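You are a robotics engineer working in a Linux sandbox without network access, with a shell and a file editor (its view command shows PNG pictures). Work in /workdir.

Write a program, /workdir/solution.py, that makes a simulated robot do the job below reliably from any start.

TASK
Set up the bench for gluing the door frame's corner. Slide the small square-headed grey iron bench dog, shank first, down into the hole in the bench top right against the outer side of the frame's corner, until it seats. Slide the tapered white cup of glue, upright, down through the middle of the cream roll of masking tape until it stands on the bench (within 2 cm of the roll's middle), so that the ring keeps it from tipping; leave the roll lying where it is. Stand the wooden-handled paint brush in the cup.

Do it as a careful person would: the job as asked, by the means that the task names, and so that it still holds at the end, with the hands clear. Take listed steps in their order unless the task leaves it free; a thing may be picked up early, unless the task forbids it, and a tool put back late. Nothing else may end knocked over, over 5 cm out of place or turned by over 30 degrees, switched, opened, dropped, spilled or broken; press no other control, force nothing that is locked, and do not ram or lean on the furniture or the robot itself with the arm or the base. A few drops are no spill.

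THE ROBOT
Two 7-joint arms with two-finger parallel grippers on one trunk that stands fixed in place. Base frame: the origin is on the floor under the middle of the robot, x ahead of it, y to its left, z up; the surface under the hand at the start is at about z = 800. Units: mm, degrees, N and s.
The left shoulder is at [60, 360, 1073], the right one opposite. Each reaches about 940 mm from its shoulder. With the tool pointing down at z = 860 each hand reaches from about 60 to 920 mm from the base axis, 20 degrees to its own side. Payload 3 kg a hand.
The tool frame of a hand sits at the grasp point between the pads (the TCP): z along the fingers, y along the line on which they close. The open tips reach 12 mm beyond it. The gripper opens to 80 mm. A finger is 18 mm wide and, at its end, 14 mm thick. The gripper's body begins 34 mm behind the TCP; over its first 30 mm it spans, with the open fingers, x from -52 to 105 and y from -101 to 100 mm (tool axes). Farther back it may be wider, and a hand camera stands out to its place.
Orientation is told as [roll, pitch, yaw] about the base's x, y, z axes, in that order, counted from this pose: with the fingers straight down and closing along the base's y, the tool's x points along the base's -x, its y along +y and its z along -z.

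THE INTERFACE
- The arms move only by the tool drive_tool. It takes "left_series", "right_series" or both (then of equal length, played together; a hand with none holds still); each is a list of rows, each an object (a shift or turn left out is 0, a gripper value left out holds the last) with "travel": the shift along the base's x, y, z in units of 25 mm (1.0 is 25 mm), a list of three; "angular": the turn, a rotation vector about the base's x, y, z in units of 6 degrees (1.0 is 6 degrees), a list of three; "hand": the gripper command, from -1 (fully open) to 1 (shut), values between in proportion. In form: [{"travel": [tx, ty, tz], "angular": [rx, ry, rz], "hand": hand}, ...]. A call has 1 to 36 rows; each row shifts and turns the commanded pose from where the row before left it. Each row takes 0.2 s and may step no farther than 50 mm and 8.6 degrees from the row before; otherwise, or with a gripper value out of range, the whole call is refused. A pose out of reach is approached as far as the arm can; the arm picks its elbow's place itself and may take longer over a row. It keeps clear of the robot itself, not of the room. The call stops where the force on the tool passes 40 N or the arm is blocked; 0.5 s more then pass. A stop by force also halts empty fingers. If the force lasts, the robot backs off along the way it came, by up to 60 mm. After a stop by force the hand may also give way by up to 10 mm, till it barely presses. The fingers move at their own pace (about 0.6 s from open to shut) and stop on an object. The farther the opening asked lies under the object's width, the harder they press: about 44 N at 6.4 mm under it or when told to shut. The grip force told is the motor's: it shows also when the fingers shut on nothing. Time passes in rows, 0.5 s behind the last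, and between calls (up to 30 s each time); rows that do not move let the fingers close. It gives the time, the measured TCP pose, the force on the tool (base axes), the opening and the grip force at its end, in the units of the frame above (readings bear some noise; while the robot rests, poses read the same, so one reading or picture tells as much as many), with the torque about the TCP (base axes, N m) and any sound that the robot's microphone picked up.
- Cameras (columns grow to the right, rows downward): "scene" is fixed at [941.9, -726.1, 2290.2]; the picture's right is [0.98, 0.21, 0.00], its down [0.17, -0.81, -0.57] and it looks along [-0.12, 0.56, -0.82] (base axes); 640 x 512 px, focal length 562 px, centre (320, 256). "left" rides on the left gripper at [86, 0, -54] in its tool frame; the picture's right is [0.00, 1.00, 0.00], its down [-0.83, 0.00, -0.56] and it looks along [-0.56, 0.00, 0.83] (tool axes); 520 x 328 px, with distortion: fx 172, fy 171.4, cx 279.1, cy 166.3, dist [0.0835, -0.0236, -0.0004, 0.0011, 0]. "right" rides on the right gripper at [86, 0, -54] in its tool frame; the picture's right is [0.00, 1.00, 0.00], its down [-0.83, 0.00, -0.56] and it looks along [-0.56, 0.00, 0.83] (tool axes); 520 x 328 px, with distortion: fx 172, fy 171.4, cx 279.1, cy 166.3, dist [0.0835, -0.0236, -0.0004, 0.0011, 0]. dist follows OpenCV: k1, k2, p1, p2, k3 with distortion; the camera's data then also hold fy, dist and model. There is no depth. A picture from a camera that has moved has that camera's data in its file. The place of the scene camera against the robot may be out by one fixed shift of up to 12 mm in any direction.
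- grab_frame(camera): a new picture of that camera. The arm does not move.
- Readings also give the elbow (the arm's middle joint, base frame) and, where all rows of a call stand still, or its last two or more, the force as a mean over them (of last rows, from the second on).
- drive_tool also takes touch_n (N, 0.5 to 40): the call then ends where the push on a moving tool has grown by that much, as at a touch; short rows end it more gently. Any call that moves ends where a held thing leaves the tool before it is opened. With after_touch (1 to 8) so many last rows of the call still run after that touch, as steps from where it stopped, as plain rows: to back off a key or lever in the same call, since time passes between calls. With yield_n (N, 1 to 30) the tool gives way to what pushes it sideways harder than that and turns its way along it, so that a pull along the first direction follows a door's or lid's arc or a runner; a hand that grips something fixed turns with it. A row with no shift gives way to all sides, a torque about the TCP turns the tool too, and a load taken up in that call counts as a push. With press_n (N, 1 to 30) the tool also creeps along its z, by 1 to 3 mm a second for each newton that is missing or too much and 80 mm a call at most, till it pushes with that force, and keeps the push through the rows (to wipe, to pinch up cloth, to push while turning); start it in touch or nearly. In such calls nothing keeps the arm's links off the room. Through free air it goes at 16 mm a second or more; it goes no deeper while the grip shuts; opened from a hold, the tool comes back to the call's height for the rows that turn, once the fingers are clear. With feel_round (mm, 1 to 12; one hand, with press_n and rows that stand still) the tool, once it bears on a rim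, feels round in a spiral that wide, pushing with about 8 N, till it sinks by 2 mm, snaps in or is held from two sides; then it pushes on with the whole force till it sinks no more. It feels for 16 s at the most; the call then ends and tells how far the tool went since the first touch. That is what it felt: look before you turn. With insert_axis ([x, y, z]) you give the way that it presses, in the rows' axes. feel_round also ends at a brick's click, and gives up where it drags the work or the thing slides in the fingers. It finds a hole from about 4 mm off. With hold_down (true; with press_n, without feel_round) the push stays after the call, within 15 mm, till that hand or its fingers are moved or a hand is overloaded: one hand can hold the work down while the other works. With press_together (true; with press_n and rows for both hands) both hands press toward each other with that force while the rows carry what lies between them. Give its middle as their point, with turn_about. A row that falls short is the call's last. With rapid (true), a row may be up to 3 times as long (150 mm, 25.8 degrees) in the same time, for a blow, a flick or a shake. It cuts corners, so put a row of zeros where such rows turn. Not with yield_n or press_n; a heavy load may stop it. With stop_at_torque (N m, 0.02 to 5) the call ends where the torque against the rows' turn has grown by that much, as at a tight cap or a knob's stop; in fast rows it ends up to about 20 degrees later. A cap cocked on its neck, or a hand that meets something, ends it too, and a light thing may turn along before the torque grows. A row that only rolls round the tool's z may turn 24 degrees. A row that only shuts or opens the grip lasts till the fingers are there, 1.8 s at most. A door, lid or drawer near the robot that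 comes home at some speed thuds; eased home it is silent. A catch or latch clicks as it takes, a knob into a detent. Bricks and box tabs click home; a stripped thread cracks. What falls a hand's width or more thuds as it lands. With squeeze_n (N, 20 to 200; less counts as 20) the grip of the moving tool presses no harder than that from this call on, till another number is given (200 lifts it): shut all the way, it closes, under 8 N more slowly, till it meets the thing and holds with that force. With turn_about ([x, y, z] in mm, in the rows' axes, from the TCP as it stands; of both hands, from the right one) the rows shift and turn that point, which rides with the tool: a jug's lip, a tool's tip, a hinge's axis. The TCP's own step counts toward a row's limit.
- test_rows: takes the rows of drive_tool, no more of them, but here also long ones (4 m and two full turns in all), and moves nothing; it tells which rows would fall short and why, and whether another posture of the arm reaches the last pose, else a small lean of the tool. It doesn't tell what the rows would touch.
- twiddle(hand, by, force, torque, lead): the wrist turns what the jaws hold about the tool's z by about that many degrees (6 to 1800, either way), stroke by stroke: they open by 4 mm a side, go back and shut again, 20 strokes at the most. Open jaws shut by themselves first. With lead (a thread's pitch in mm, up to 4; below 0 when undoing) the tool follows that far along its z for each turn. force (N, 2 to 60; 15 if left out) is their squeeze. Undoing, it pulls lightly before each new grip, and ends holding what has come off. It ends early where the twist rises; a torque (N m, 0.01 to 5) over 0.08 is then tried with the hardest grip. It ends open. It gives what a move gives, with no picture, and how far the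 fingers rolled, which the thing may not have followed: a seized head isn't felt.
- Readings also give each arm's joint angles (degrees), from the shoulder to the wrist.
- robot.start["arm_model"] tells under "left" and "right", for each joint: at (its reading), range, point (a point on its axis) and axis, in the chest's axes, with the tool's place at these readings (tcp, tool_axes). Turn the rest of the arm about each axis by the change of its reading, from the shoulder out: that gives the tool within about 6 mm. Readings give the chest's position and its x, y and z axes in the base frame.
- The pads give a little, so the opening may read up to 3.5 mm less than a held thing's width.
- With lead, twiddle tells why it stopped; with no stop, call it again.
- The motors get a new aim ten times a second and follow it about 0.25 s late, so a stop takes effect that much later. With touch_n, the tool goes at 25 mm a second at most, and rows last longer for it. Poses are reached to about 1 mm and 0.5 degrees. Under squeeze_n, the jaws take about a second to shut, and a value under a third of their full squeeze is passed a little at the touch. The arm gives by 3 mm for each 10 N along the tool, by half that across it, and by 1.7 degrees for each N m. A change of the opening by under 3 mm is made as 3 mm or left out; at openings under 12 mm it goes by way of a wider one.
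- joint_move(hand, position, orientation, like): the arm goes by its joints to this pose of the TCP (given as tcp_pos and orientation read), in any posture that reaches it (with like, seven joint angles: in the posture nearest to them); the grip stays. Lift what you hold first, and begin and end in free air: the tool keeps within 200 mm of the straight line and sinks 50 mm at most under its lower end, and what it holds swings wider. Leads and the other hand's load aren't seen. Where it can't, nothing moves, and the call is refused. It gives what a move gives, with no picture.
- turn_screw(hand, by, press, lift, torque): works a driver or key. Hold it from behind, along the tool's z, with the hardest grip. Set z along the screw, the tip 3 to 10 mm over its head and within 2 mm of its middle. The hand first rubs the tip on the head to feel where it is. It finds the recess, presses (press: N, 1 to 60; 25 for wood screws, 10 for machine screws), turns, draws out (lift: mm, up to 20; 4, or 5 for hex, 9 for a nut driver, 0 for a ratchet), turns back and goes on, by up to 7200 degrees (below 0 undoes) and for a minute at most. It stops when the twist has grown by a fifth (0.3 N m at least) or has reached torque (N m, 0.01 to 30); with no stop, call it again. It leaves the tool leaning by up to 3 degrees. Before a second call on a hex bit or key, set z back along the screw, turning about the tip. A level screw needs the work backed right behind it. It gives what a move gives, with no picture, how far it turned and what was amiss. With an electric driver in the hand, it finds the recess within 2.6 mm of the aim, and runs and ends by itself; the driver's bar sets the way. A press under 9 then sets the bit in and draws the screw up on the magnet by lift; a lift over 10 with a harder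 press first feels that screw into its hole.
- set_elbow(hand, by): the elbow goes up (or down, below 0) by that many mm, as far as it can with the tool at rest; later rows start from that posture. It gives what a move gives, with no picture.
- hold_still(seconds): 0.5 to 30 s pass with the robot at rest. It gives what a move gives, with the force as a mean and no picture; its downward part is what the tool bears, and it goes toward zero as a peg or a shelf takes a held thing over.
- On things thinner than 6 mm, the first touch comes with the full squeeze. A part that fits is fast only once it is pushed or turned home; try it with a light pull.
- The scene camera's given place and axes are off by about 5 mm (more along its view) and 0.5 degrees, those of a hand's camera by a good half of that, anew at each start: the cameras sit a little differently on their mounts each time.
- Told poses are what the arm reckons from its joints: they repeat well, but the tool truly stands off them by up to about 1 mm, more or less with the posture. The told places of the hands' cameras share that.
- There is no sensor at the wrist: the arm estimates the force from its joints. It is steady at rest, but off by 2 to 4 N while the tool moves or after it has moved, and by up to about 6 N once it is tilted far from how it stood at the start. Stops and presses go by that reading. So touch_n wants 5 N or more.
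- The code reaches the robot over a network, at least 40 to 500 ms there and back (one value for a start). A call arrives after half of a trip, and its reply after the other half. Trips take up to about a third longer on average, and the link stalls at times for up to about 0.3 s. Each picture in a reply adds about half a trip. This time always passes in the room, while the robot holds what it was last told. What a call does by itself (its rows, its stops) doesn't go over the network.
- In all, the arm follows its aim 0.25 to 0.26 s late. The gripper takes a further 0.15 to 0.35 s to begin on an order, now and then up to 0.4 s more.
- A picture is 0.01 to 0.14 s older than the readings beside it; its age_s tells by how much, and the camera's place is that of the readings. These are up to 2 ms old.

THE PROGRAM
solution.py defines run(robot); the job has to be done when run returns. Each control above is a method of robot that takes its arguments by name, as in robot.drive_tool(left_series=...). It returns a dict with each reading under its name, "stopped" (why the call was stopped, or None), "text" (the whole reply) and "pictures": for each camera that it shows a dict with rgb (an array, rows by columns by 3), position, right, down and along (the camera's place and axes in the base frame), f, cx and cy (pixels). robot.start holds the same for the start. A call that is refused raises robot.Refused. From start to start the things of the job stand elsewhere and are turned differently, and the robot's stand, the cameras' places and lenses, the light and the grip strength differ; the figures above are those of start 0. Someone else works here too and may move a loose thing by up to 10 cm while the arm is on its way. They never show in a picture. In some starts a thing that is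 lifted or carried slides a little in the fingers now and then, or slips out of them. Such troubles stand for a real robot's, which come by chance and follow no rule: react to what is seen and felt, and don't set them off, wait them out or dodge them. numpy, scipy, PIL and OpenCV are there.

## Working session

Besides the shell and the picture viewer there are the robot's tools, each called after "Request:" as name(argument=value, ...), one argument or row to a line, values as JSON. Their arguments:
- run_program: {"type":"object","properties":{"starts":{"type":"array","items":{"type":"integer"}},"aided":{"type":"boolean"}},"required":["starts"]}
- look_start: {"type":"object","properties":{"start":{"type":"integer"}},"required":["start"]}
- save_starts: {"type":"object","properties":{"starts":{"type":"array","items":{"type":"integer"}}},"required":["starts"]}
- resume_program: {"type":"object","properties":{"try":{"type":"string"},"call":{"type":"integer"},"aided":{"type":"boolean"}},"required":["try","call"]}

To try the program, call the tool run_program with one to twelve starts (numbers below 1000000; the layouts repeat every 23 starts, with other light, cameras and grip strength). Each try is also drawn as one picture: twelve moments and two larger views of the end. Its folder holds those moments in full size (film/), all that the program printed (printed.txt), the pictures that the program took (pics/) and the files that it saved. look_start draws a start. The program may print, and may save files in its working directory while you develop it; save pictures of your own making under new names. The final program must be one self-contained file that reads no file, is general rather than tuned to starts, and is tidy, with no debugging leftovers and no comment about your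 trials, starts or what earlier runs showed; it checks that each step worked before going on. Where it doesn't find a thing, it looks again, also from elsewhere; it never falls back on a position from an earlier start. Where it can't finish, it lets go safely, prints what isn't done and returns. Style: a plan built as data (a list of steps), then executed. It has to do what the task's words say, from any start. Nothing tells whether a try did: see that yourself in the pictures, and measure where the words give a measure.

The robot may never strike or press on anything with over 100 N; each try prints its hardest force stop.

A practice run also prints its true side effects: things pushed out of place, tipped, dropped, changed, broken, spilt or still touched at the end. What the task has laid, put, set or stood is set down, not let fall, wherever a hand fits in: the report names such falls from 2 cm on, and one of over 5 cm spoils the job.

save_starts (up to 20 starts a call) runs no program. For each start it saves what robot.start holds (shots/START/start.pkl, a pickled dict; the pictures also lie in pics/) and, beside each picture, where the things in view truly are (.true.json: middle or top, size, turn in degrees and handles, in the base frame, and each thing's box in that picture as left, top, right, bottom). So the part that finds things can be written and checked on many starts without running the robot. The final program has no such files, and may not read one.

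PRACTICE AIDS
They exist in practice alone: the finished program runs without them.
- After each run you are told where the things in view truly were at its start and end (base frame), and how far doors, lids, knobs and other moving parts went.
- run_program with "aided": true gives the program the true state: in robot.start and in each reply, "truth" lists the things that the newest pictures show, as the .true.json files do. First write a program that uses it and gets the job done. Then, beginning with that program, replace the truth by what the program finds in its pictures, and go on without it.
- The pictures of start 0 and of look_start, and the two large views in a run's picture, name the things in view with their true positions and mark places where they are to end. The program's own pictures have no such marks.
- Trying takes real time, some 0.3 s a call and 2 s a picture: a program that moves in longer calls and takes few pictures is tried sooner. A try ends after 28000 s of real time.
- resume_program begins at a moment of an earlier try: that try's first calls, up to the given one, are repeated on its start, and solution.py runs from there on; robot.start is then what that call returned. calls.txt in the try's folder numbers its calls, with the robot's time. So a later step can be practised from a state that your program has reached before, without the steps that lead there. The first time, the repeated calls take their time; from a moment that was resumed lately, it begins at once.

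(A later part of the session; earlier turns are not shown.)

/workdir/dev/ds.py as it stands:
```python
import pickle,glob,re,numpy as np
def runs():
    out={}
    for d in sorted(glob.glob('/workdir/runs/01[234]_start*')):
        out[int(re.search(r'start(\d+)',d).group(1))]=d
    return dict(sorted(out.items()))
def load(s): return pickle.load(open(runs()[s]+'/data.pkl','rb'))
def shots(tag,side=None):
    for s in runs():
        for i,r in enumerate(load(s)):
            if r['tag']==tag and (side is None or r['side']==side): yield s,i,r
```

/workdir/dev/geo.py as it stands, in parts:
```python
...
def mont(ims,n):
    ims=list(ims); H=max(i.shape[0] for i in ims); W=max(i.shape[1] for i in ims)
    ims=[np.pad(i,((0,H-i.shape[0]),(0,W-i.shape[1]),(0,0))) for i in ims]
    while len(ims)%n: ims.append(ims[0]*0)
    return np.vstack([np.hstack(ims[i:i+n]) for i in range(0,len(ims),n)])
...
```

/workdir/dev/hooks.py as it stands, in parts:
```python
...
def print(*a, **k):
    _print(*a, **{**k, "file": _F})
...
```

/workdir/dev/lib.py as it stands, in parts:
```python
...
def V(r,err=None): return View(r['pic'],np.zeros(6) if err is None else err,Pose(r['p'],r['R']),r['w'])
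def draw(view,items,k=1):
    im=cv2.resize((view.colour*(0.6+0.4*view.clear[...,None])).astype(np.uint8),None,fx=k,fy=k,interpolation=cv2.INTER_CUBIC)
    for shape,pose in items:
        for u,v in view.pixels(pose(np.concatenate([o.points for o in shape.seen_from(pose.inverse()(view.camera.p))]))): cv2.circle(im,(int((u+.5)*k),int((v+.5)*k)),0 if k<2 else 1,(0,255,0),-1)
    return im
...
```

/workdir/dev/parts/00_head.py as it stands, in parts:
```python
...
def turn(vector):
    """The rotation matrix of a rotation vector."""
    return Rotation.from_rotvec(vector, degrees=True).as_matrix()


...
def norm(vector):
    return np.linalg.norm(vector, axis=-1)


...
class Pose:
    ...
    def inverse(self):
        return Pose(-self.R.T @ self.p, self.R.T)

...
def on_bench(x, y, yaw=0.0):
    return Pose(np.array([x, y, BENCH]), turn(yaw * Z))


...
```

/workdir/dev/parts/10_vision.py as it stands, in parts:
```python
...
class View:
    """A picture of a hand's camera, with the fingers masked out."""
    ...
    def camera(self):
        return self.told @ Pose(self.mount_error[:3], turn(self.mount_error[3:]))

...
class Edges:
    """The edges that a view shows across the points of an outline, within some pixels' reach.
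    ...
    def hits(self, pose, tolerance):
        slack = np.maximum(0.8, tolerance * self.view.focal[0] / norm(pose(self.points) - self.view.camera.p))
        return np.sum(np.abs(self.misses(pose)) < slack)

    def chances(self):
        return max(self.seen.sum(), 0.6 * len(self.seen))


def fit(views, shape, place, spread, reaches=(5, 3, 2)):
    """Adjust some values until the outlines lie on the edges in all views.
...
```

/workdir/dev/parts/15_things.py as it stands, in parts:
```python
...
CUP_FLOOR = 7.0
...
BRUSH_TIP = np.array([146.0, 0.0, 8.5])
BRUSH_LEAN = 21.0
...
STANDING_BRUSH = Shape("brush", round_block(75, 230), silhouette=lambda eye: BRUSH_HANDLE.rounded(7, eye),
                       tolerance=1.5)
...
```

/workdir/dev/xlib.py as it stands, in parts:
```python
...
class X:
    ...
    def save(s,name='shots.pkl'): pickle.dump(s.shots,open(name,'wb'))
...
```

View /workdir/runs/041_start92/film.png

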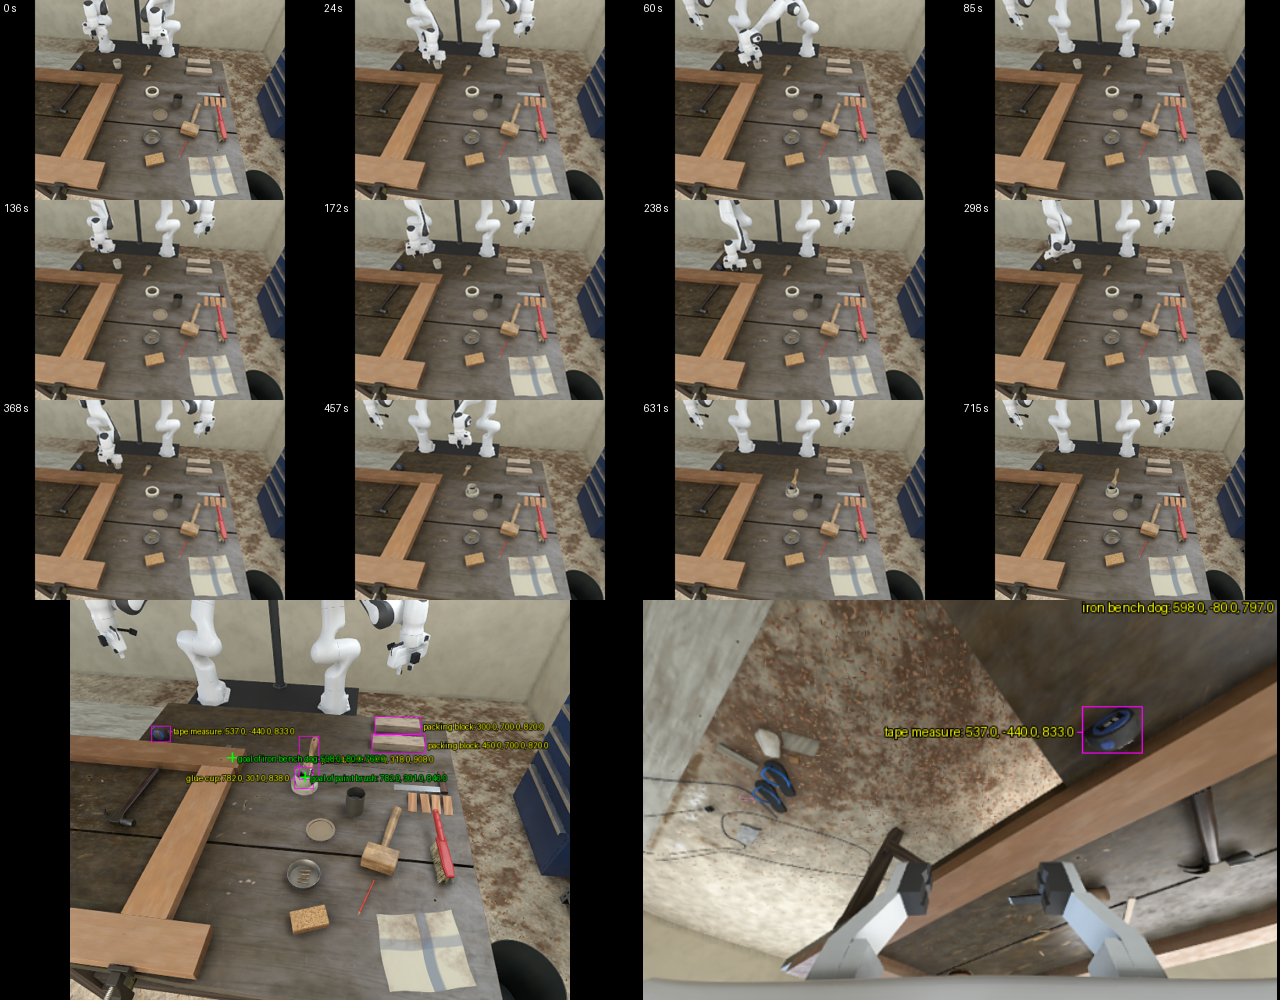

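```bash
cd /workdir; cat runs/041_start92/calls.txt | sed -n 270,386p | awk '{printf "%s %s %s | ", $1,$2,$4} END{print ""}'; ls runs/041_start92/pics | grep png | tr '\n' ' '; echo; ls runs/041_start92/film; cat dev/hooks.py | head -80
```

```text
270 513.3 hold_still | 271 513.7 grab_frame | 272 515.3 hold_still | 273 515.8 grab_frame | 274 518.1 drive_tool | 275 520.0 drive_tool | 276 521.5 drive_tool | 277 525.8 joint_move | 278 527.6 drive_tool | 279 529.0 hold_still | 280 529.4 grab_frame | 281 532.0 drive_tool | 282 533.4 hold_still | 283 533.8 grab_frame | 284 539.0 drive_tool | 285 540.4 hold_still | 286 540.9 grab_frame | 287 543.6 drive_tool | 288 545.0 hold_still | 289 545.4 grab_frame | 290 550.6 drive_tool | 291 551.9 hold_still | 292 552.4 grab_frame | 293 554.4 drive_tool | 294 555.8 hold_still | 295 556.2 grab_frame | 296 558.4 drive_tool | 297 559.8 hold_still | 298 560.2 grab_frame | 299 562.8 drive_tool | 300 564.3 hold_still | 301 564.7 grab_frame | 302 567.2 drive_tool | 303 568.6 hold_still | 304 569.0 grab_frame | 305 571.1 drive_tool | 306 572.5 hold_still | 307 572.9 grab_frame | 308 577.5 drive_tool | 309 578.9 hold_still | 310 579.5 grab_frame | 311 582.0 drive_tool | 312 583.4 hold_still | 313 583.8 grab_frame | 314 586.4 drive_tool | 315 587.8 hold_still | 316 588.1 grab_frame | 317 591.9 drive_tool | 318 593.4 hold_still | 319 593.8 grab_frame | 320 596.2 drive_tool | 321 599.0 joint_move | 322 601.1 drive_tool | 323 602.5 hold_still | 324 602.9 grab_frame | 325 604.8 drive_tool | 326 606.8 joint_move | 327 608.1 drive_tool | 328 609.5 hold_still | 329 609.9 grab_frame | 330 614.4 drive_tool | 331 615.7 hold_still | 332 616.1 grab_frame | 333 619.8 drive_tool | 334 621.2 hold_still | 335 621.6 grab_frame | 336 625.7 drive_tool | 337 627.2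 hold_still | 338 627.5 grab_frame | 339 630.9 drive_tool | 340 632.1 drive_tool | 341 634.2 joint_move | 342 635.5 drive_tool | 343 637.0 hold_still | 344 637.4 grab_frame | 345 640.8 drive_tool | 346 642.1 hold_still | 347 642.5 grab_frame | 348 646.1 drive_tool | 349 647.5 hold_still | 350 647.9 grab_frame | 351 651.2 drive_tool | 352 652.6 hold_still | 353 653.1 grab_frame | 354 656.4 drive_tool | 355 657.5 drive_tool | 356 660.7 joint_move | 357 663.7 drive_tool | 358 665.1 hold_still | 359 665.5 grab_frame | 360 668.2 drive_tool | 361 669.6 hold_still | 362 670.1 grab_frame | 363 672.4 drive_tool | 364 674.3 drive_tool | 365 676.9 joint_move | 366 678.7 drive_tool | 367 680.0 hold_still | 368 680.5 grab_frame | 369 683.2 drive_tool | 370 684.6 hold_still | 371 685.0 grab_frame | 372 690.2 drive_tool | 373 691.6 hold_still | 374 692.0 grab_frame | 375 694.5 drive_tool | 376 695.9 hold_still | 377 696.2 grab_frame | 378 701.6 drive_tool | 379 703.2 hold_still | 380 703.6 grab_frame | 381 705.9 drive_tool | 382 707.2 hold_still | 383 707.6 grab_frame | 384 709.3 drive_tool | 385 712.3 joint_move | 386 714.4 drive_tool | 
000_left.png 000_right.png 000_scene.png 005_right.png 011_right.png 018_right.png 024_right.png 034_left.png 041_left.png 047_left.png 053_left.png 057_left.png 061_left.png 071_right.png 075_right.png 081_right.png 085_right.png 090_right.png 102_right.png 105_right.png 110_right.png 121_right.png 125_right.png 130_right.png 141_right.png 145_right.png 149_right.png 163_right.png 166_right.png 173_right.png 177_right.png 181_right.png 184_right.png 189_right.png 205_right.png 208_right.png 212_right.png 228_right.png 233_right.png 242_left.png 245_left.png 250_left.png 254_left.png 258_left.png 262_left.png 267_left.png 275_left.png 278_left.png 284_left.png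 287_left.png 293_left.png 297_left.png 302_left.png 311_left.png 313_left.png 315_left.png 322_left.png 325_left.png 329_left.png 332_left.png 335_left.png 338_left.png 341_left.png 344_left.png 348_left.png 351_left.png 354_left.png 357_left.png 360_left.png 363_left.png 369_left.png 374_left.png 377_left.png 380_left.png 383_left.png 390_right.png 393_right.png 396_right.png 399_right.png 406_left.png 409_left.png 415_left.png 418_left.png 421_left.png 424_left.png 428_left.png 431_left.png 
00_0s.png
01_24s.png
02_60s.png
03_85s.png
04_136s.png
05_172s.png
06_238s.png
07_298s.png
08_368s.png
09_457s.png
10_631s.png
11_715s.png


# ======== development hooks
import pickle as _pk, time as _tm, traceback as _tb
np.set_printoptions(precision=1, suppress=True, linewidth=200)
_LOG = []; _T = {}; _J = []
_NAMES = {"bench dog": "iron bench dog", "cup": "glue cup", "tape roll": "masking tape", "brush": "paint brush", "frame": "dog hole", "water pot": "brush water pot"}
def _truth():
    for o in _J[0].left.readings.get("truth") or []: _T[o["name"]] = o
def _t(name):
    _truth(); o = _T.get(_NAMES.get(name, name))
    return None if o is None else np.array(o.get("centre", o.get("top")), float)
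def _say(*a): print(file=_F, *(f"[{_J[0].left.readings['time_s']:.0f}]", *a), flush=True)
_F = open("log.txt", "w"); _print = print
def print(*a, **k):
    _print(*a, **{**k, "file": _F})
def _say0(*a): print(f"[{_J[0].left.readings['time_s']:.0f}]", *a)
def _sh(shape): return next((k for k, v in globals().items() if v is shape), shape.name)
def _desc(s):
    if s is None: return "None"
    t = _t(s.shape.name); m = s.pose.p if s.shape is CORNER else s.pose([39, 0, 0]) if s.shape is BRUSH else s.middle
    return f"{_sh(s.shape)} {m[:2]} yaw {s.yaw:.0f} sup {s.support:.2f}" + ("" if t is None else f" err {m[:2] - t[:2]}")
def _wrap(cls, name, after=None, before=None):
    f = getattr(cls, name)
    def g(self, *a, **k):
        if before: before(self, *a, **k)
        t0 = _tm.process_time(); r = f(self, *a, **k)
        if after: after(self, r, _tm.process_time() - t0, *a, **k)
        return r
    setattr(cls, name, g)
_vi = View.__init__
def _vinit(self, picture, *a):
    _vi(self, picture, *a); self.pic = dict(picture)
View.__init__ = _vinit
def _looked(arm, v, dt):
    import sys
    _truth(); tags = [f.name for f in _tb.extract_stack() if f.name not in ("g", "_looked", "<listcomp>")][-3:]
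    _LOG.append(dict(pic=v.pic, side=arm.side, tag="/".join(tags), p=v.tool.p, R=v.tool.R, w=arm.opening, truth=dict(_T), err=arm.mount_error.copy(), t=arm.readings["time_s"], things={k: (_sh(s.shape), s.pose.p, s.pose.R) for k, s in _J[0].bench.things.items()}))
_wrap(Arm, "look", _looked)
_wrap(Job, "__init__", lambda j, *a: _J.append(j))
_wrap(Job, "calibrate", lambda j, r, dt, arm, *a: _say("cal", arm.side, _desc(r), arm.mount_error))
_wrap(Job, "confirm", lambda j, r, dt, g: _say("confirm", _desc(r), f"#{len(_LOG) - 1}"))
_wrap(Job, "find_dog", lambda j, r, dt: r.shape is LEANING_DOG and _say("leaning", _desc(r), f"tilt {r.tilt:.0f}"))
_wrap(Job, "find_brush", lambda j, r, dt: r.tilt > 0.01 and _say("leaning", _desc(r), f"tilt {r.tilt:.1f} z {r.pose([39, 0, 8.5])[2]:.1f}"))
_wrap(Job, "survey", lambda j, r, dt: _say("survey", "; ".join(f"{_sh(s.shape)}{s.middle[:2].round()}{s.support:.2f}" + ("" if _t(k) is None or k == "frame" else f"/{norm(s.middle[:2] - _t(k)[:2]):.0f}") for k, s in j.bench.things.items())))
PLAN[1].act = Job.survey
def _tr(b, r, dt, *a):
    _say("plan", None if r is None else f"{r.arm.side} grip {(GRIPS[r.thing.shape] + SHIFTING_GRIPS.get(r.thing.shape, [])).index(r.grip)} yaw {r.thing.yaw:.0f} swing {r.swing:.0f} tip {r.target.tip:.0f} to {r.target.point} q {r.angles.round()}", f"{dt:.1f}s")
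_wrap(Bench, "best_transfer", _tr)
def _held(tr):
    t = _t(tr.thing.shape.name)
    if t is None: return ""
    b = tr.thing.shape.block; pose = tr.arm.pose @ tr.grip.tool.inverse()
    return f"held err {pose([39, 0, 8.5] if tr.thing.shape is BRUSH else np.r_[np.add(b.low, b.high), b.top] / 2) - t} tilt {_T[_NAMES[tr.thing.shape.name]].get('tilt')}"
_wrap(Job, "pick_up", lambda j, r, dt, tr: _say("picked", f"w {tr.arm.opening:.1f} f {tr.arm.read('grip_force'):.0f} sup {tr.thing.support:.2f}", _held(tr), f"#{len(_LOG) - 1}"))
_wrap(Job, "carry", lambda j, r, dt, tr: _say("carried", _held(tr), tr.arm.read("joint angles").round()))
_wrap(Job, "regard_load", lambda j, r, dt, tr, v: _say("regarded", _held(tr), f"#{len(_LOG) - 1}"))
_wrap(Job, "lower", lambda j, r, dt, tr, s: _say("lowered", f"dz {tr.arm.pose.p[2] - tr.place.p[2]:.1f}", tr.arm.read("ft_force"), _held(tr)))
_wrap(Arm, "sees_all_at_rest", lambda a, r, dt: _say("at rest", r))
def _drove(arm, r, dt, rows, **o):
    if "feel_round" in o: _say("feel_round", arm.pose.p)
    elif r and "as much as" not in r: _say("STOP", arm.pose.p, r[:70])
_wrap(Arm, "drive", _drove)
for _s in PLAN[2:5]:
    if _s.is_done:
        def _mk(f):
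            def g(job):
                r = f(job); _say(f.__name__, r, f"#{len(_LOG) - 1}"); return r
            return g
        _s.is_done = _mk(_s.is_done)
_run = run
def run(robot):
    try: _run(robot)
    finally:
        _truth(); _pk.dump(_LOG, open("data.pkl", "wb"))
        for n in ("iron bench dog", "glue cup", "paint brush"):
            if n in _T: print(n, _T[n]["centre"], "tilt", _T[n]["tilt"], end="; ")
        _F.flush()
```

```bash
cd /workdir; cat runs/041_start92/calls.txt | sed -n 252,275p | awk '{printf "%s %s %s | ", $1,$2,$4} END{print ""}'; python3 - <<'EOF'
import cv2, numpy as np
ims=[]
for n in [302,311,313,315,322,325,329,332,335,338,341,344]:
    im=cv2.imread(f'runs/041_start92/pics/{n}_left.png'); cv2.putText(im,str(n),(5,20),0,0.6,(0,255,255),2); ims.append(im)
cv2.imwrite('dev/a.png',np.vstack([np.hstack(ims[i:i+3]) for i in range(0,12,3)]))
EOF
```

```text
252 473.1 hold_still | 253 473.5 grab_frame | 254 474.8 drive_tool | 255 478.7 drive_tool | 256 480.1 hold_still | 257 480.6 grab_frame | 258 483.0 drive_tool | 259 490.4 drive_tool | 260 491.8 hold_still | 261 492.1 grab_frame | 262 493.5 drive_tool | 263 498.9 drive_tool | 264 502.1 drive_tool | 265 503.8 drive_tool | 266 505.8 drive_tool | 267 510.0 drive_tool | 268 511.4 hold_still | 269 511.8 grab_frame | 270 513.3 hold_still | 271 513.7 grab_frame | 272 515.3 hold_still | 273 515.8 grab_frame | 274 518.1 drive_tool | 275 520.0 drive_tool | 
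```

View /workdir/dev/a.png

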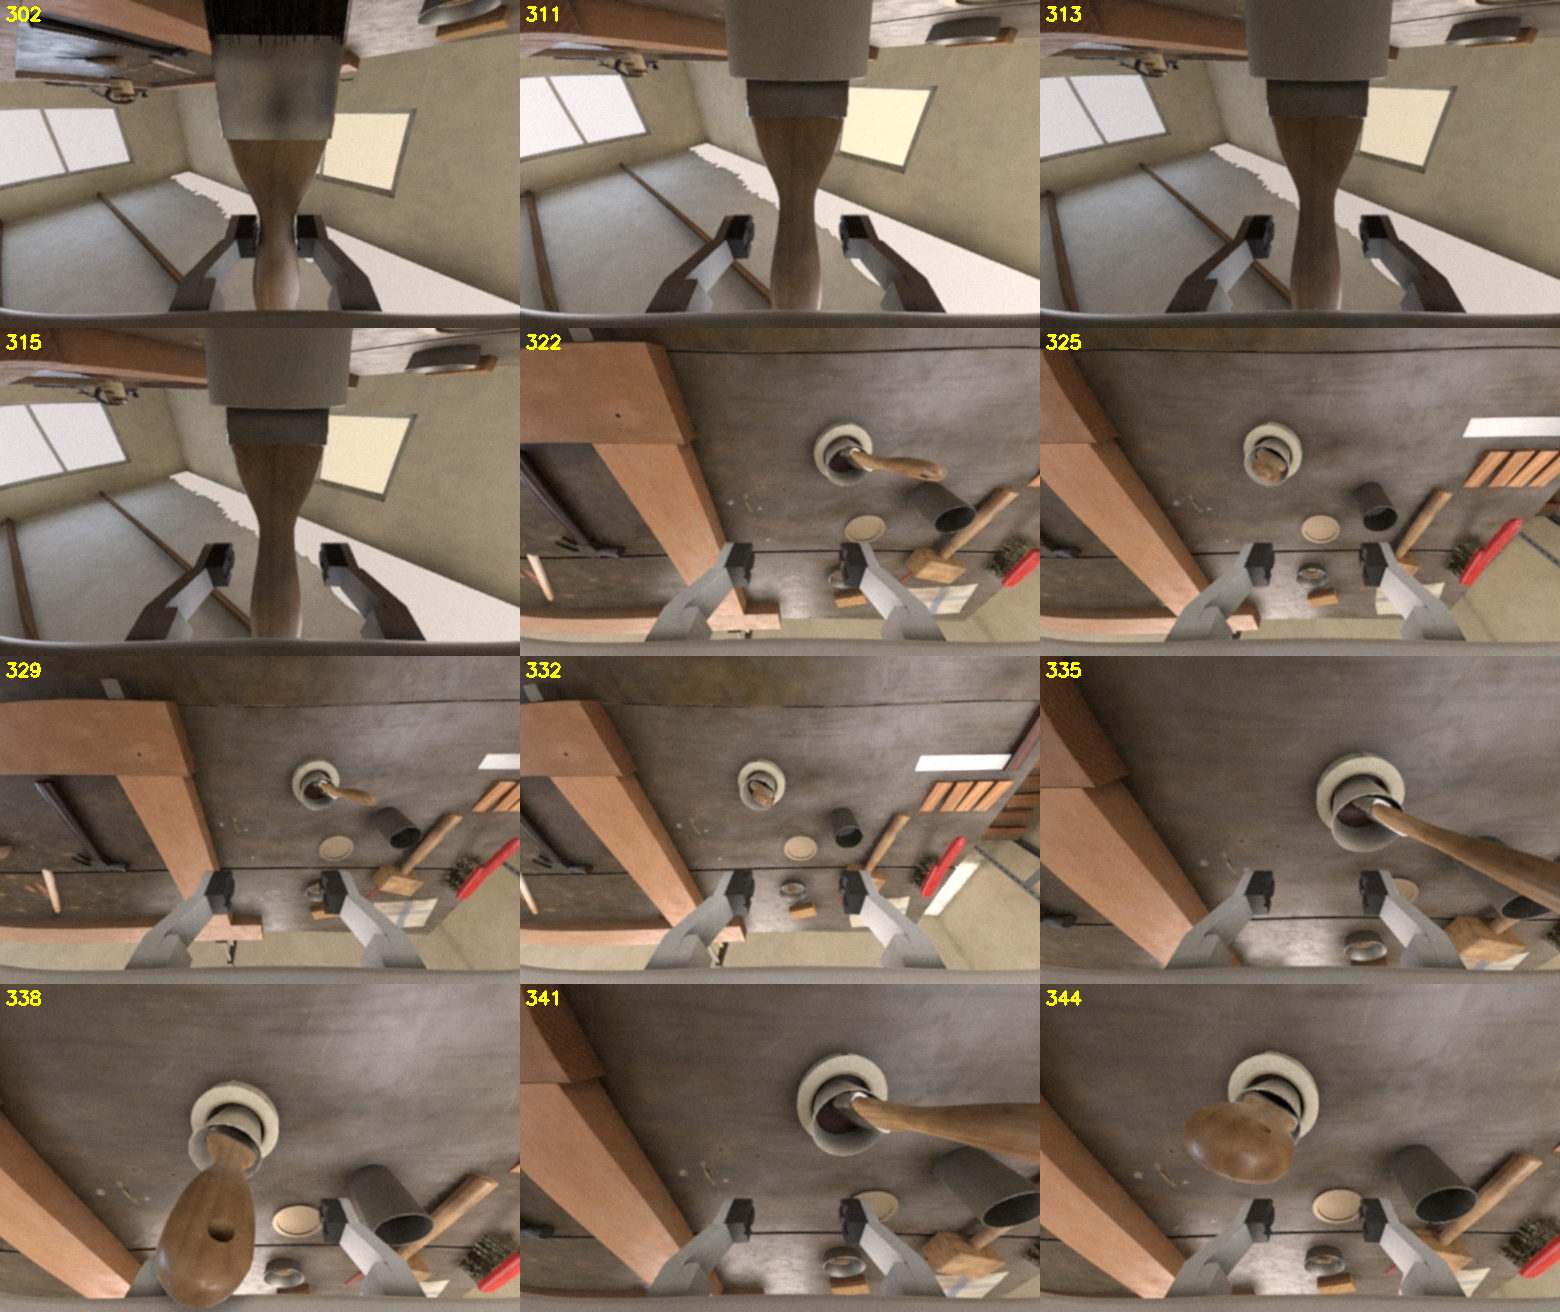

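```bash
cd /workdir/dev; cat lib.py; cat ../runs/041_start92/pics/322_left.json; echo; cat mischief.py | head -60; cat live.py | head -40
```

```text
import os,time
_d=os.path.dirname(os.path.abspath(__file__))
exec(''.join(open(f'{_d}/parts/{n}').read() for n in sorted(os.listdir(_d+'/parts')) if n.endswith('.py')))
import ds
from geo import mont,save
def V(r,err=None): return View(r['pic'],np.zeros(6) if err is None else err,Pose(r['p'],r['R']),r['w'])
def draw(view,items,k=1):
    im=cv2.resize((view.colour*(0.6+0.4*view.clear[...,None])).astype(np.uint8),None,fx=k,fy=k,interpolation=cv2.INTER_CUBIC)
    for shape,pose in items:
        for u,v in view.pixels(pose(np.concatenate([o.points for o in shape.seen_from(pose.inverse()(view.camera.p))]))): cv2.circle(im,(int((u+.5)*k),int((v+.5)*k)),0 if k<2 else 1,(0,255,0),-1)
    return im
def T(r,n):
    o=r['truth'][n]; return np.array(o.get('centre',o.get('top')),float)
{"position": [647.5, 212.3, 1158.9], "right": [0.001, 1.0, 0.0015], "down": [0.8277, -0.0017, 0.5612], "along": [0.5612, 0.0006, -0.8277], "f": 172.0, "cx": 279.1, "cy": 166.3, "fy": 171.4, "dist": [0.0835, -0.0236, -0.0004, 0.0011, 0], "model": "radial", "age_s": 0.052}

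# ======== deliberate drops, for exercising the recoveries
_rng = np.random.default_rng(); _left = dict(DROPS)
_carry = Job.carry
def _bad_carry(self, tr):
    name = tr.thing.shape.name
    if _left.get(name, 0) > 0 and (tr.thing.shape is DOG or name != "bench dog" or _rng.random() < 0.15):
        _left[name] -= 1
        if "AT_HOLE" in globals() and tr.thing.shape is DOG:
            arm = tr.arm; off = heading(_rng.uniform(110, 250)) * _rng.uniform(*AT_HOLE); h = _rng.choice([7, 7, 15, 28]); off[0] = min(off[0], -1)
            self.holding.trail = self.bench.route(tr); arm.move(*self.holding.trail, tr.place.shifted((SHANK + h) * Z + off), speed=110, spin=35)
            arm.grip(54); arm.drive([{}] * 5); _truth(); o = _T[_NAMES[name]]; _say("DROP", off, h, np.array(o["centre"]) - tr.target.point, "tilt", o["tilt"], "yaw", o["yaw"])
            raise Setback("dropped")
        if "ONTO" in globals():
            roll = self.bench.things["tape roll"].pose.p; arm = tr.arm; tr.target = Target(roll, (0, 0, 0)); best = None
            for k in range(60):
                tr.swing = _rng.uniform(-90, 90); end = (130 * X, -62 * X)[int(_rng.random() < 0.3)]; out = (tr.turned(1) @ -end); out /= norm(out)
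                tr.target = Target(roll + (turn(_rng.uniform(-60, 60) * Z) @ out) * 62 + 0 * Z, end)
                g = self.bench.gap(tr.goal(BRUSH.block.points() * (1, 1, 0)) + 50 * Z, "brush")
                if g > 2 and self.bench.gap(tr.place.shifted(35 * Z)(hand_points(50)), "brush") > 5 and arm.joints.strain_along(self.bench.route(tr) + [tr.place], tr.angles) < 1.5: break
            self.holding.trail = self.bench.route(tr); arm.move(*self.holding.trail, tr.place.shifted(32 * Z), speed=110, spin=35)
            arm.grip(50); arm.drive([{}] * 5); _truth(); o = _T[_NAMES[name]]; _say("DROP", name, k, o["centre"], "tilt", o["tilt"], "yaw", o["yaw"])
            raise Setback("dropped")
        self.holding.trail = self.bench.route(tr)
        rows = tr.arm.rows(self.holding.trail, 110, 35); n = min(int(_rng.integers(*ROWS)), len(rows) - 1)
        rows = [dict(r) for r in (rows + [{}] * 3)[:n + 3]]
        if name == "bench dog":
            twist = heading(_rng.uniform(0, 360)) * _rng.uniform(*TWIST) / 6 / (n + 1)
            for r in rows[:n + 1]: r["angular"] = (np.array(r.get("angular", [0, 0, 0])) + twist * min(1, 0.5 / (norm(twist) + 1e-9))).tolist()
        rows[n]["hand"] = -0.5
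        tr.arm.drive(rows); tr.arm.drive([{}] * 5); _truth(); o = _T[_NAMES[name]]
        _say("DROP", name, "row", n, o["centre"], "tilt", o["tilt"], "yaw", o["yaw"])
        raise Setback("dropped")
    return _carry(self, tr)
Job.carry = _bad_carry

# ======== resuming with the knowledge of an earlier run
if "RESUME" in globals():
    _D = _pk.load(open(f"/workdir/runs/{RESUME[0]}/data.pkl", "rb"))
    _S0 = _pk.load(open(f"/workdir/shots/{int(RESUME[0].split('start')[1]) % 23}/start.pkl", "rb"))
    _init = Job.__init__
    def _resumed(self, robot):
        class R:
            start = _S0
            def __getattr__(s, k): return getattr(robot, k)
        _init(self, R()); self.left.readings.update(robot.hold_still(seconds=0.5))
        for r in _D[:RESUME[1] + 1]: getattr(self, r["side"]).mount_error = r["err"]
        for k, (sh, p, R_) in _D[RESUME[1]]["things"].items():
            if sh in globals(): self.bench.note(Sighting(globals()[sh], Pose(p, R_)))
    Job.__init__ = _resumed
    del PLAN[:RESUME[2]]
    if len(RESUME) > 3: del PLAN[RESUME[3] - RESUME[2]:-1]
if "CUT" in globals(): del PLAN[CUT[0]:CUT[1]]
if "FORCE" in globals():
    _bt = Bench.best_transfer; _flip = [0, 0]
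    def _forced(self, thing, grips, targets, arms, limit):
        if thing.shape.name == "bench dog" and thing.apart(self.things["cup"]) < 180 and _flip[1] < 2:
            _flip[1] += 1; return None
        if thing.shape is LYING_DOG:
            if limit < 3:
import pickle,glob,re
def recs(pat='01[56]_*'):
    for d in sorted(glob.glob('/workdir/runs/'+pat)):
        for i,r in enumerate(pickle.load(open(d+'/data.pkl','rb'))): yield d.split('/')[-1],i,r
```

```bash
cd /workdir/dev; cat > t34.py <<'EOF'
from lib import *
import json,sys
MOUNT=Pose(np.array([86.,0,-54]),Rotation.from_matrix(np.array([[0,1,0],[-0.83,0,-0.56],[-0.56,0,0.83]]).T).as_matrix())
def load(run,n,side='left',w=52):
    j=json.load(open(f'../runs/{run}/pics/{n:03d}_{side}.json')); j['rgb']=cv2.imread(f'../runs/{run}/pics/{n:03d}_{side}.png')[...,::-1].copy()
    cam=Pose(np.array(j['position']),Rotation.from_matrix(np.array([j['right'],j['down'],j['along']]).T).as_matrix())
    return View(j,np.zeros(6),cam@MOUNT.inverse(),w)
if __name__=='__main__':
    ims=[]
    for ns in ((322,325),(329,332)):
        views=[load('041_start92',n) for n in ns]
        cup=on_bench(782,301)
        def place(values):
            R = turn((yaw + values[0]) * Z) @ turn(values[1] * X + (lean + values[2]) * Y) @ turn(90 * Y)
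            return Pose(cup.p + (values[3], values[4], CUP_FLOOR) - R @ BRUSH_TIP, R)
        res=[]
        for lean, yaw in product((BRUSH_LEAN, 0), range(0, 360, 10)):
            v,s=fit(views, STANDING_BRUSH, place, np.array([10, 3, 3, 4, 4]), (10, 5, 3, 2))
            each=[]
            for view in views:
                e=Edges(view,STANDING_BRUSH.silhouette(place(v).inverse()(view.camera.p)),place(v),2); each.append(round(e.hits(place(v),1.5)/e.chances(),2))
            res.append((round(s,2),lean,yaw,v.round(1),each,place(v)))
        res.sort(key=lambda r:-r[0])
        for r in res[:4]: print(r[:5])
        for view in views: ims.append(draw(view,[(STANDING_BRUSH,res[0][5])],3)[200:600,500:1300])
    save('a.png',mont(ims,2))
EOF
python3 t34.py
```

```text
(np.float64(0.41), 21.0, 140, array([ 4. ,  1. , -0. ,  4.3, -2.7]), [np.float64(0.6), np.float64(0.22)])
(np.float64(0.39), 21.0, 180, array([-27.2,   3.2,   2.6,  -5.7,   6.1]), [np.float64(0.24), np.float64(0.46)])
(np.float64(0.38), 21.0, 130, array([11.3,  1.8, -0.3,  1.9,  0.4]), [np.float64(0.39), np.float64(0.29)])
(np.float64(0.29), 21.0, 150, array([12. ,  1.6, -2.1,  1.4,  3.1]), [np.float64(0.17), np.float64(0.11)])
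(np.float64(0.29), 21.0, 140, array([ 5.1,  1.7, -0.9,  2.5,  0.6]), [np.float64(0.43), np.float64(0.12)])
(np.float64(0.29), 21.0, 170, array([ 9.4,  0.2, -2.7,  2.2,  0.3]), [np.float64(0.5), np.float64(0.11)])
(np.float64(0.28), 21.0, 160, array([ 8.2,  3.2,  1. , -1.5,  2.7]), [np.float64(0.28), np.float64(0.28)])
(np.float64(0.26), 21.0, 120, array([10.7, -0.4, -0.3, -0.5, -0.9]), [np.float64(0.31), np.float64(0.1)])
```

View /workdir/dev/a.png

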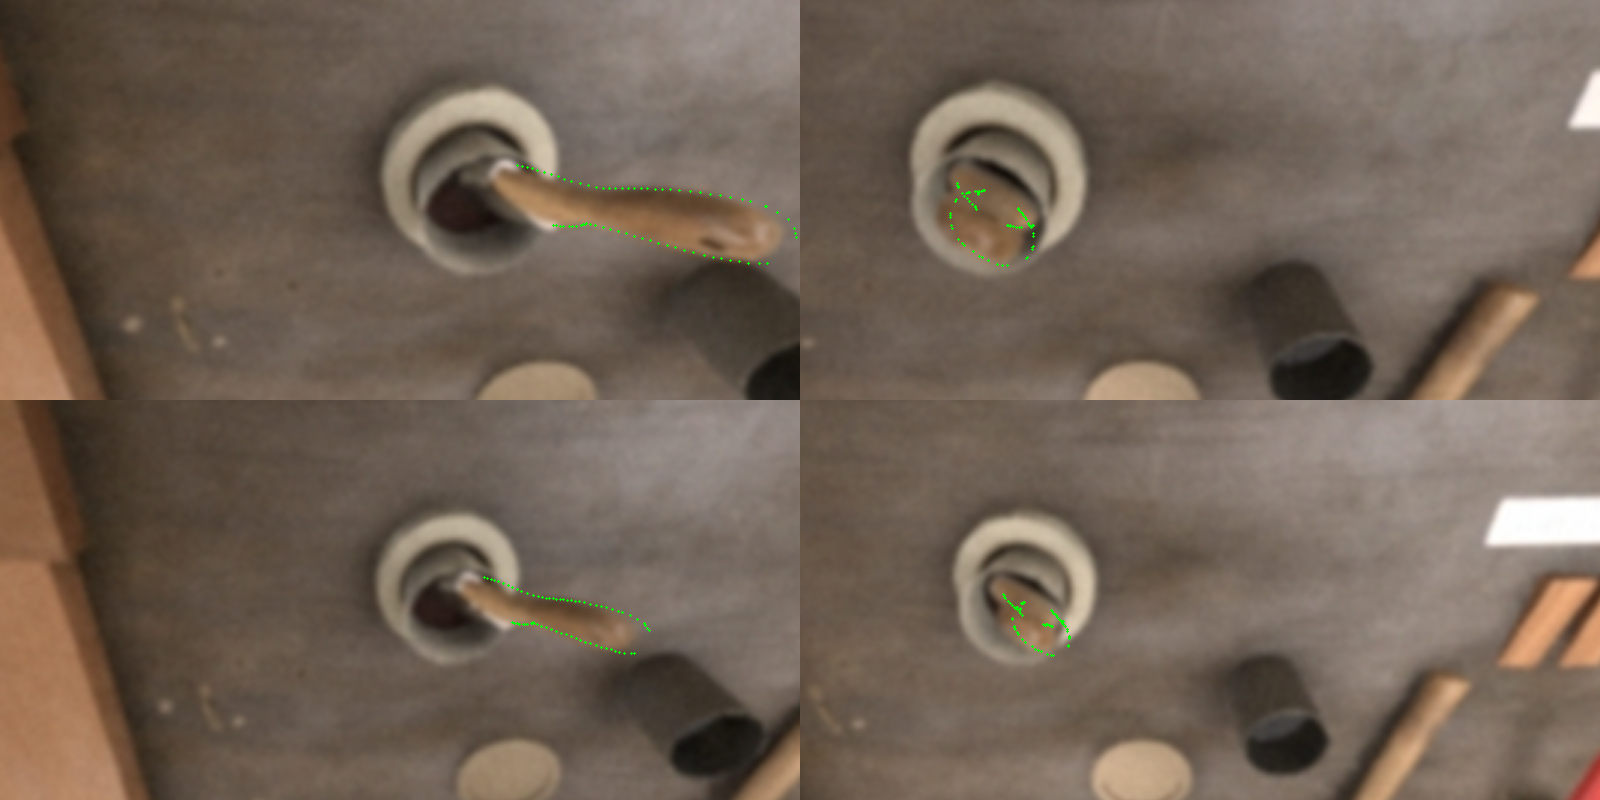

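```bash
cd /workdir/dev; nproc; cat > t35.py <<'EOF'
from lib import *
import pickle,glob,sys
from multiprocessing import Pool
def best(views,cup):
    def place(values):
        R = turn((yaw + values[0]) * Z) @ turn(values[1] * X + (lean + values[2]) * Y) @ turn(90 * Y)
        return Pose(cup + (values[3], values[4], CUP_FLOOR) - R @ BRUSH_TIP, R)
    res=[]
    for lean, yaw in product((BRUSH_LEAN, 0), range(0, 360, 10)):
        v,s=fit(views, STANDING_BRUSH, place, np.array([10, 3, 3, 4, 4]), (10, 5, 3, 2))
        p=place(v); sight=views[0].camera.p-p.p
        res.append((round(float(s),2),int(lean),int(yaw+v[0]),int(np.degrees(np.arccos(-(p.R@X)@sight/norm(sight))))))
    return max(res)
def one(d):
    out=[]
    try: D=pickle.load(open(d+'/data.pkl','rb'))
    except Exception: return out
    for i,r in enumerate(D):
        if 'cup' not in r.get('things',{}): continue
        if 'brush_stands' in r['tag'] or 'cup_stands' in r['tag']:
            t=r['truth'].get('paint brush'); pos=None if t is None else t['centre'][2]>880
            v=V(r,r['err']); cup=r['things']['cup'][1]
            pair=None
            if i+1<len(D) and D[i+1]['tag']==r['tag']: pair=best([v,V(D[i+1],r['err'])],cup)
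            out.append((d.split('/')[-1],i,'brush' if 'brush_stands' in r['tag'] else 'cup',pos,best([v],cup),pair))
    return out
if __name__=='__main__':
    ds_=sorted(glob.glob('/workdir/runs/02[4-9]_*')+glob.glob('/workdir/runs/03[0-8]_*'))
    with Pool(8) as p: R=sum(p.map(one,ds_),[])
    pickle.dump(R,open('bs.pkl','wb'))
    for r in R:
        if r[2]=='brush': print(r)
    print('neg',sorted([r[4][0] for r in R if r[2]=='cup' and not r[3]])[::-1][:20],len([r for r in R if r[2]=='cup']))
    print('negpair',sorted([r[5][0] for r in R if r[2]=='cup' and not r[3] and r[5]])[::-1][:20])
EOF
OMP_NUM_THREADS=1 OPENBLAS_NUM_THREADS=1 timeout 560 python3 t35.py
```

```text
2
('026_start53', 60, 'brush', True, (0.83, 21, 106, 50), (0.78, 21, 104, 51))
('026_start53', 61, 'brush', True, (0.6, 21, 117, 15), None)
('026_start55', 69, 'brush', True, (0.64, 21, 253, 28), (0.77, 21, 263, 27))
('026_start55', 70, 'brush', True, (0.82, 21, 263, 53), None)
('026_start59', 58, 'brush', True, (0.82, 21, 122, 46), (0.79, 21, 120, 47))
('026_start59', 59, 'brush', True, (0.74, 21, 120, 16), None)
('027_start0', 52, 'brush', True, (0.68, 21, 78, 58), (0.53, 21, 81, 57))
('027_start0', 53, 'brush', True, (0.62, 21, 81, 37), None)
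('029_start54', 34, 'brush', True, (0.83, 21, 128, 44), (0.49, 21, 126, 46))
('029_start54', 35, 'brush', True, (0.5, 21, 146, 6), None)
('029_start58', 39, 'brush', True, (0.82, 21, 104, 52), (0.75, 21, 106, 50))
('029_start58', 40, 'brush', True, (0.68, 21, 110, 24), None)
('029_start64', 34, 'brush', True, (0.64, 21, 152, 44), (0.72, 21, 127, 54))
('029_start64', 35, 'brush', True, (0.86, 21, 123, 33), None)
('029_start65', 34, 'brush', True, (0.89, 21, 78, 58), (0.66, 21, 81, 56))
('029_start65', 35, 'brush', True, (0.58, 21, 85, 34), None)
('029_start66', 41, 'brush', True, (0.79, 21, 271, 33), (0.79, 21, 271, 32))
('029_start66', 42, 'brush', True, (0.85, 21, 273, 56), None)
('029_start67', 43, 'brush', True, (0.82, 21, 95, 55), (0.65, 21, 98, 53))
('029_start67', 44, 'brush', True, (0.53, 21, 97, 35), None)
('029_start68', 66, 'brush', True, (0.61, 21, 265, 30), (0.83, 21, 274, 32))
('029_start68', 67, 'brush', True, (0.82, 21, 275, 54), None)
('029_start69', 34, 'brush', True, (0.88, 21, 144, 39), (0.54, 21, 144, 39))
('029_start69', 35, 'brush', True, (0.58, 21, 151, 5), None)
('029_start70', 52, 'brush', True, (0.82, 21, 152, 42), (0.63, 21, 140, 50))
('029_start70', 53, 'brush', True, (0.81, 21, 132, 29), None)
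('029_start71', 34, 'brush', True, (0.93, 21, 92, 54), (0.76, 21, 95, 54))
('029_start71', 35, 'brush', True, (0.6, 21, 103, 25), None)
('029_start72', 40, 'brush', True, (0.86, 21, 106, 50), (0.8, 21, 104, 52))
('029_start72', 41, 'brush', True, (0.68, 21, 104, 29), None)
('029_start73', 63, 'brush', True, (0.85, 21, 64, 63), (0.71, 21, 63, 61))
('029_start73', 64, 'brush', True, (0.86, 21, 61, 44), None)
('038_start27', 75, 'brush', True, (0.38, 21, 213, 10), (0.76, 21, 204, 10))
('038_start27', 76, 'brush', True, (0.9, 21, 201, 35), None)
('038_start28', 52, 'brush', True, (0.78, 21, 139, 40), (0.43, 21, 160, 39))
('038_start28', 53, 'brush', True, (0.4, 21, 149, 6), (0.44, 21, 158, 11))
('038_start28', 54, 'brush', True, (0.75, 21, 139, 34), (0.46, 21, 161, 33))
('038_start28', 55, 'brush', True, (0.39, 21, 129, 11), None)
('038_start31', 68, 'brush', True, (0.86, 21, 133, 41), (0.66, 21, 134, 41))
('038_start31', 69, 'brush', True, (0.47, 21, 146, 6), None)
('038_start46', 81, 'brush', True, (0.86, 21, 120, 46), (0.72, 21, 119, 47))
('038_start46', 82, 'brush', True, (0.71, 21, 115, 19), None)
neg [0.4, 0.39, 0.39, 0.39, 0.39, 0.39, 0.38, 0.38, 0.38, 0.38, 0.37, 0.37, 0.37, 0.37, 0.37, 0.37, 0.36, 0.36, 0.36, 0.36] 96
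negpair [0.33, 0.3, 0.3, 0.28, 0.27, 0.27, 0.27, 0.26, 0.26, 0.26, 0.26, 0.26, 0.25, 0.25, 0.25, 0.25, 0.25, 0.25, 0.25, 0.24]
```

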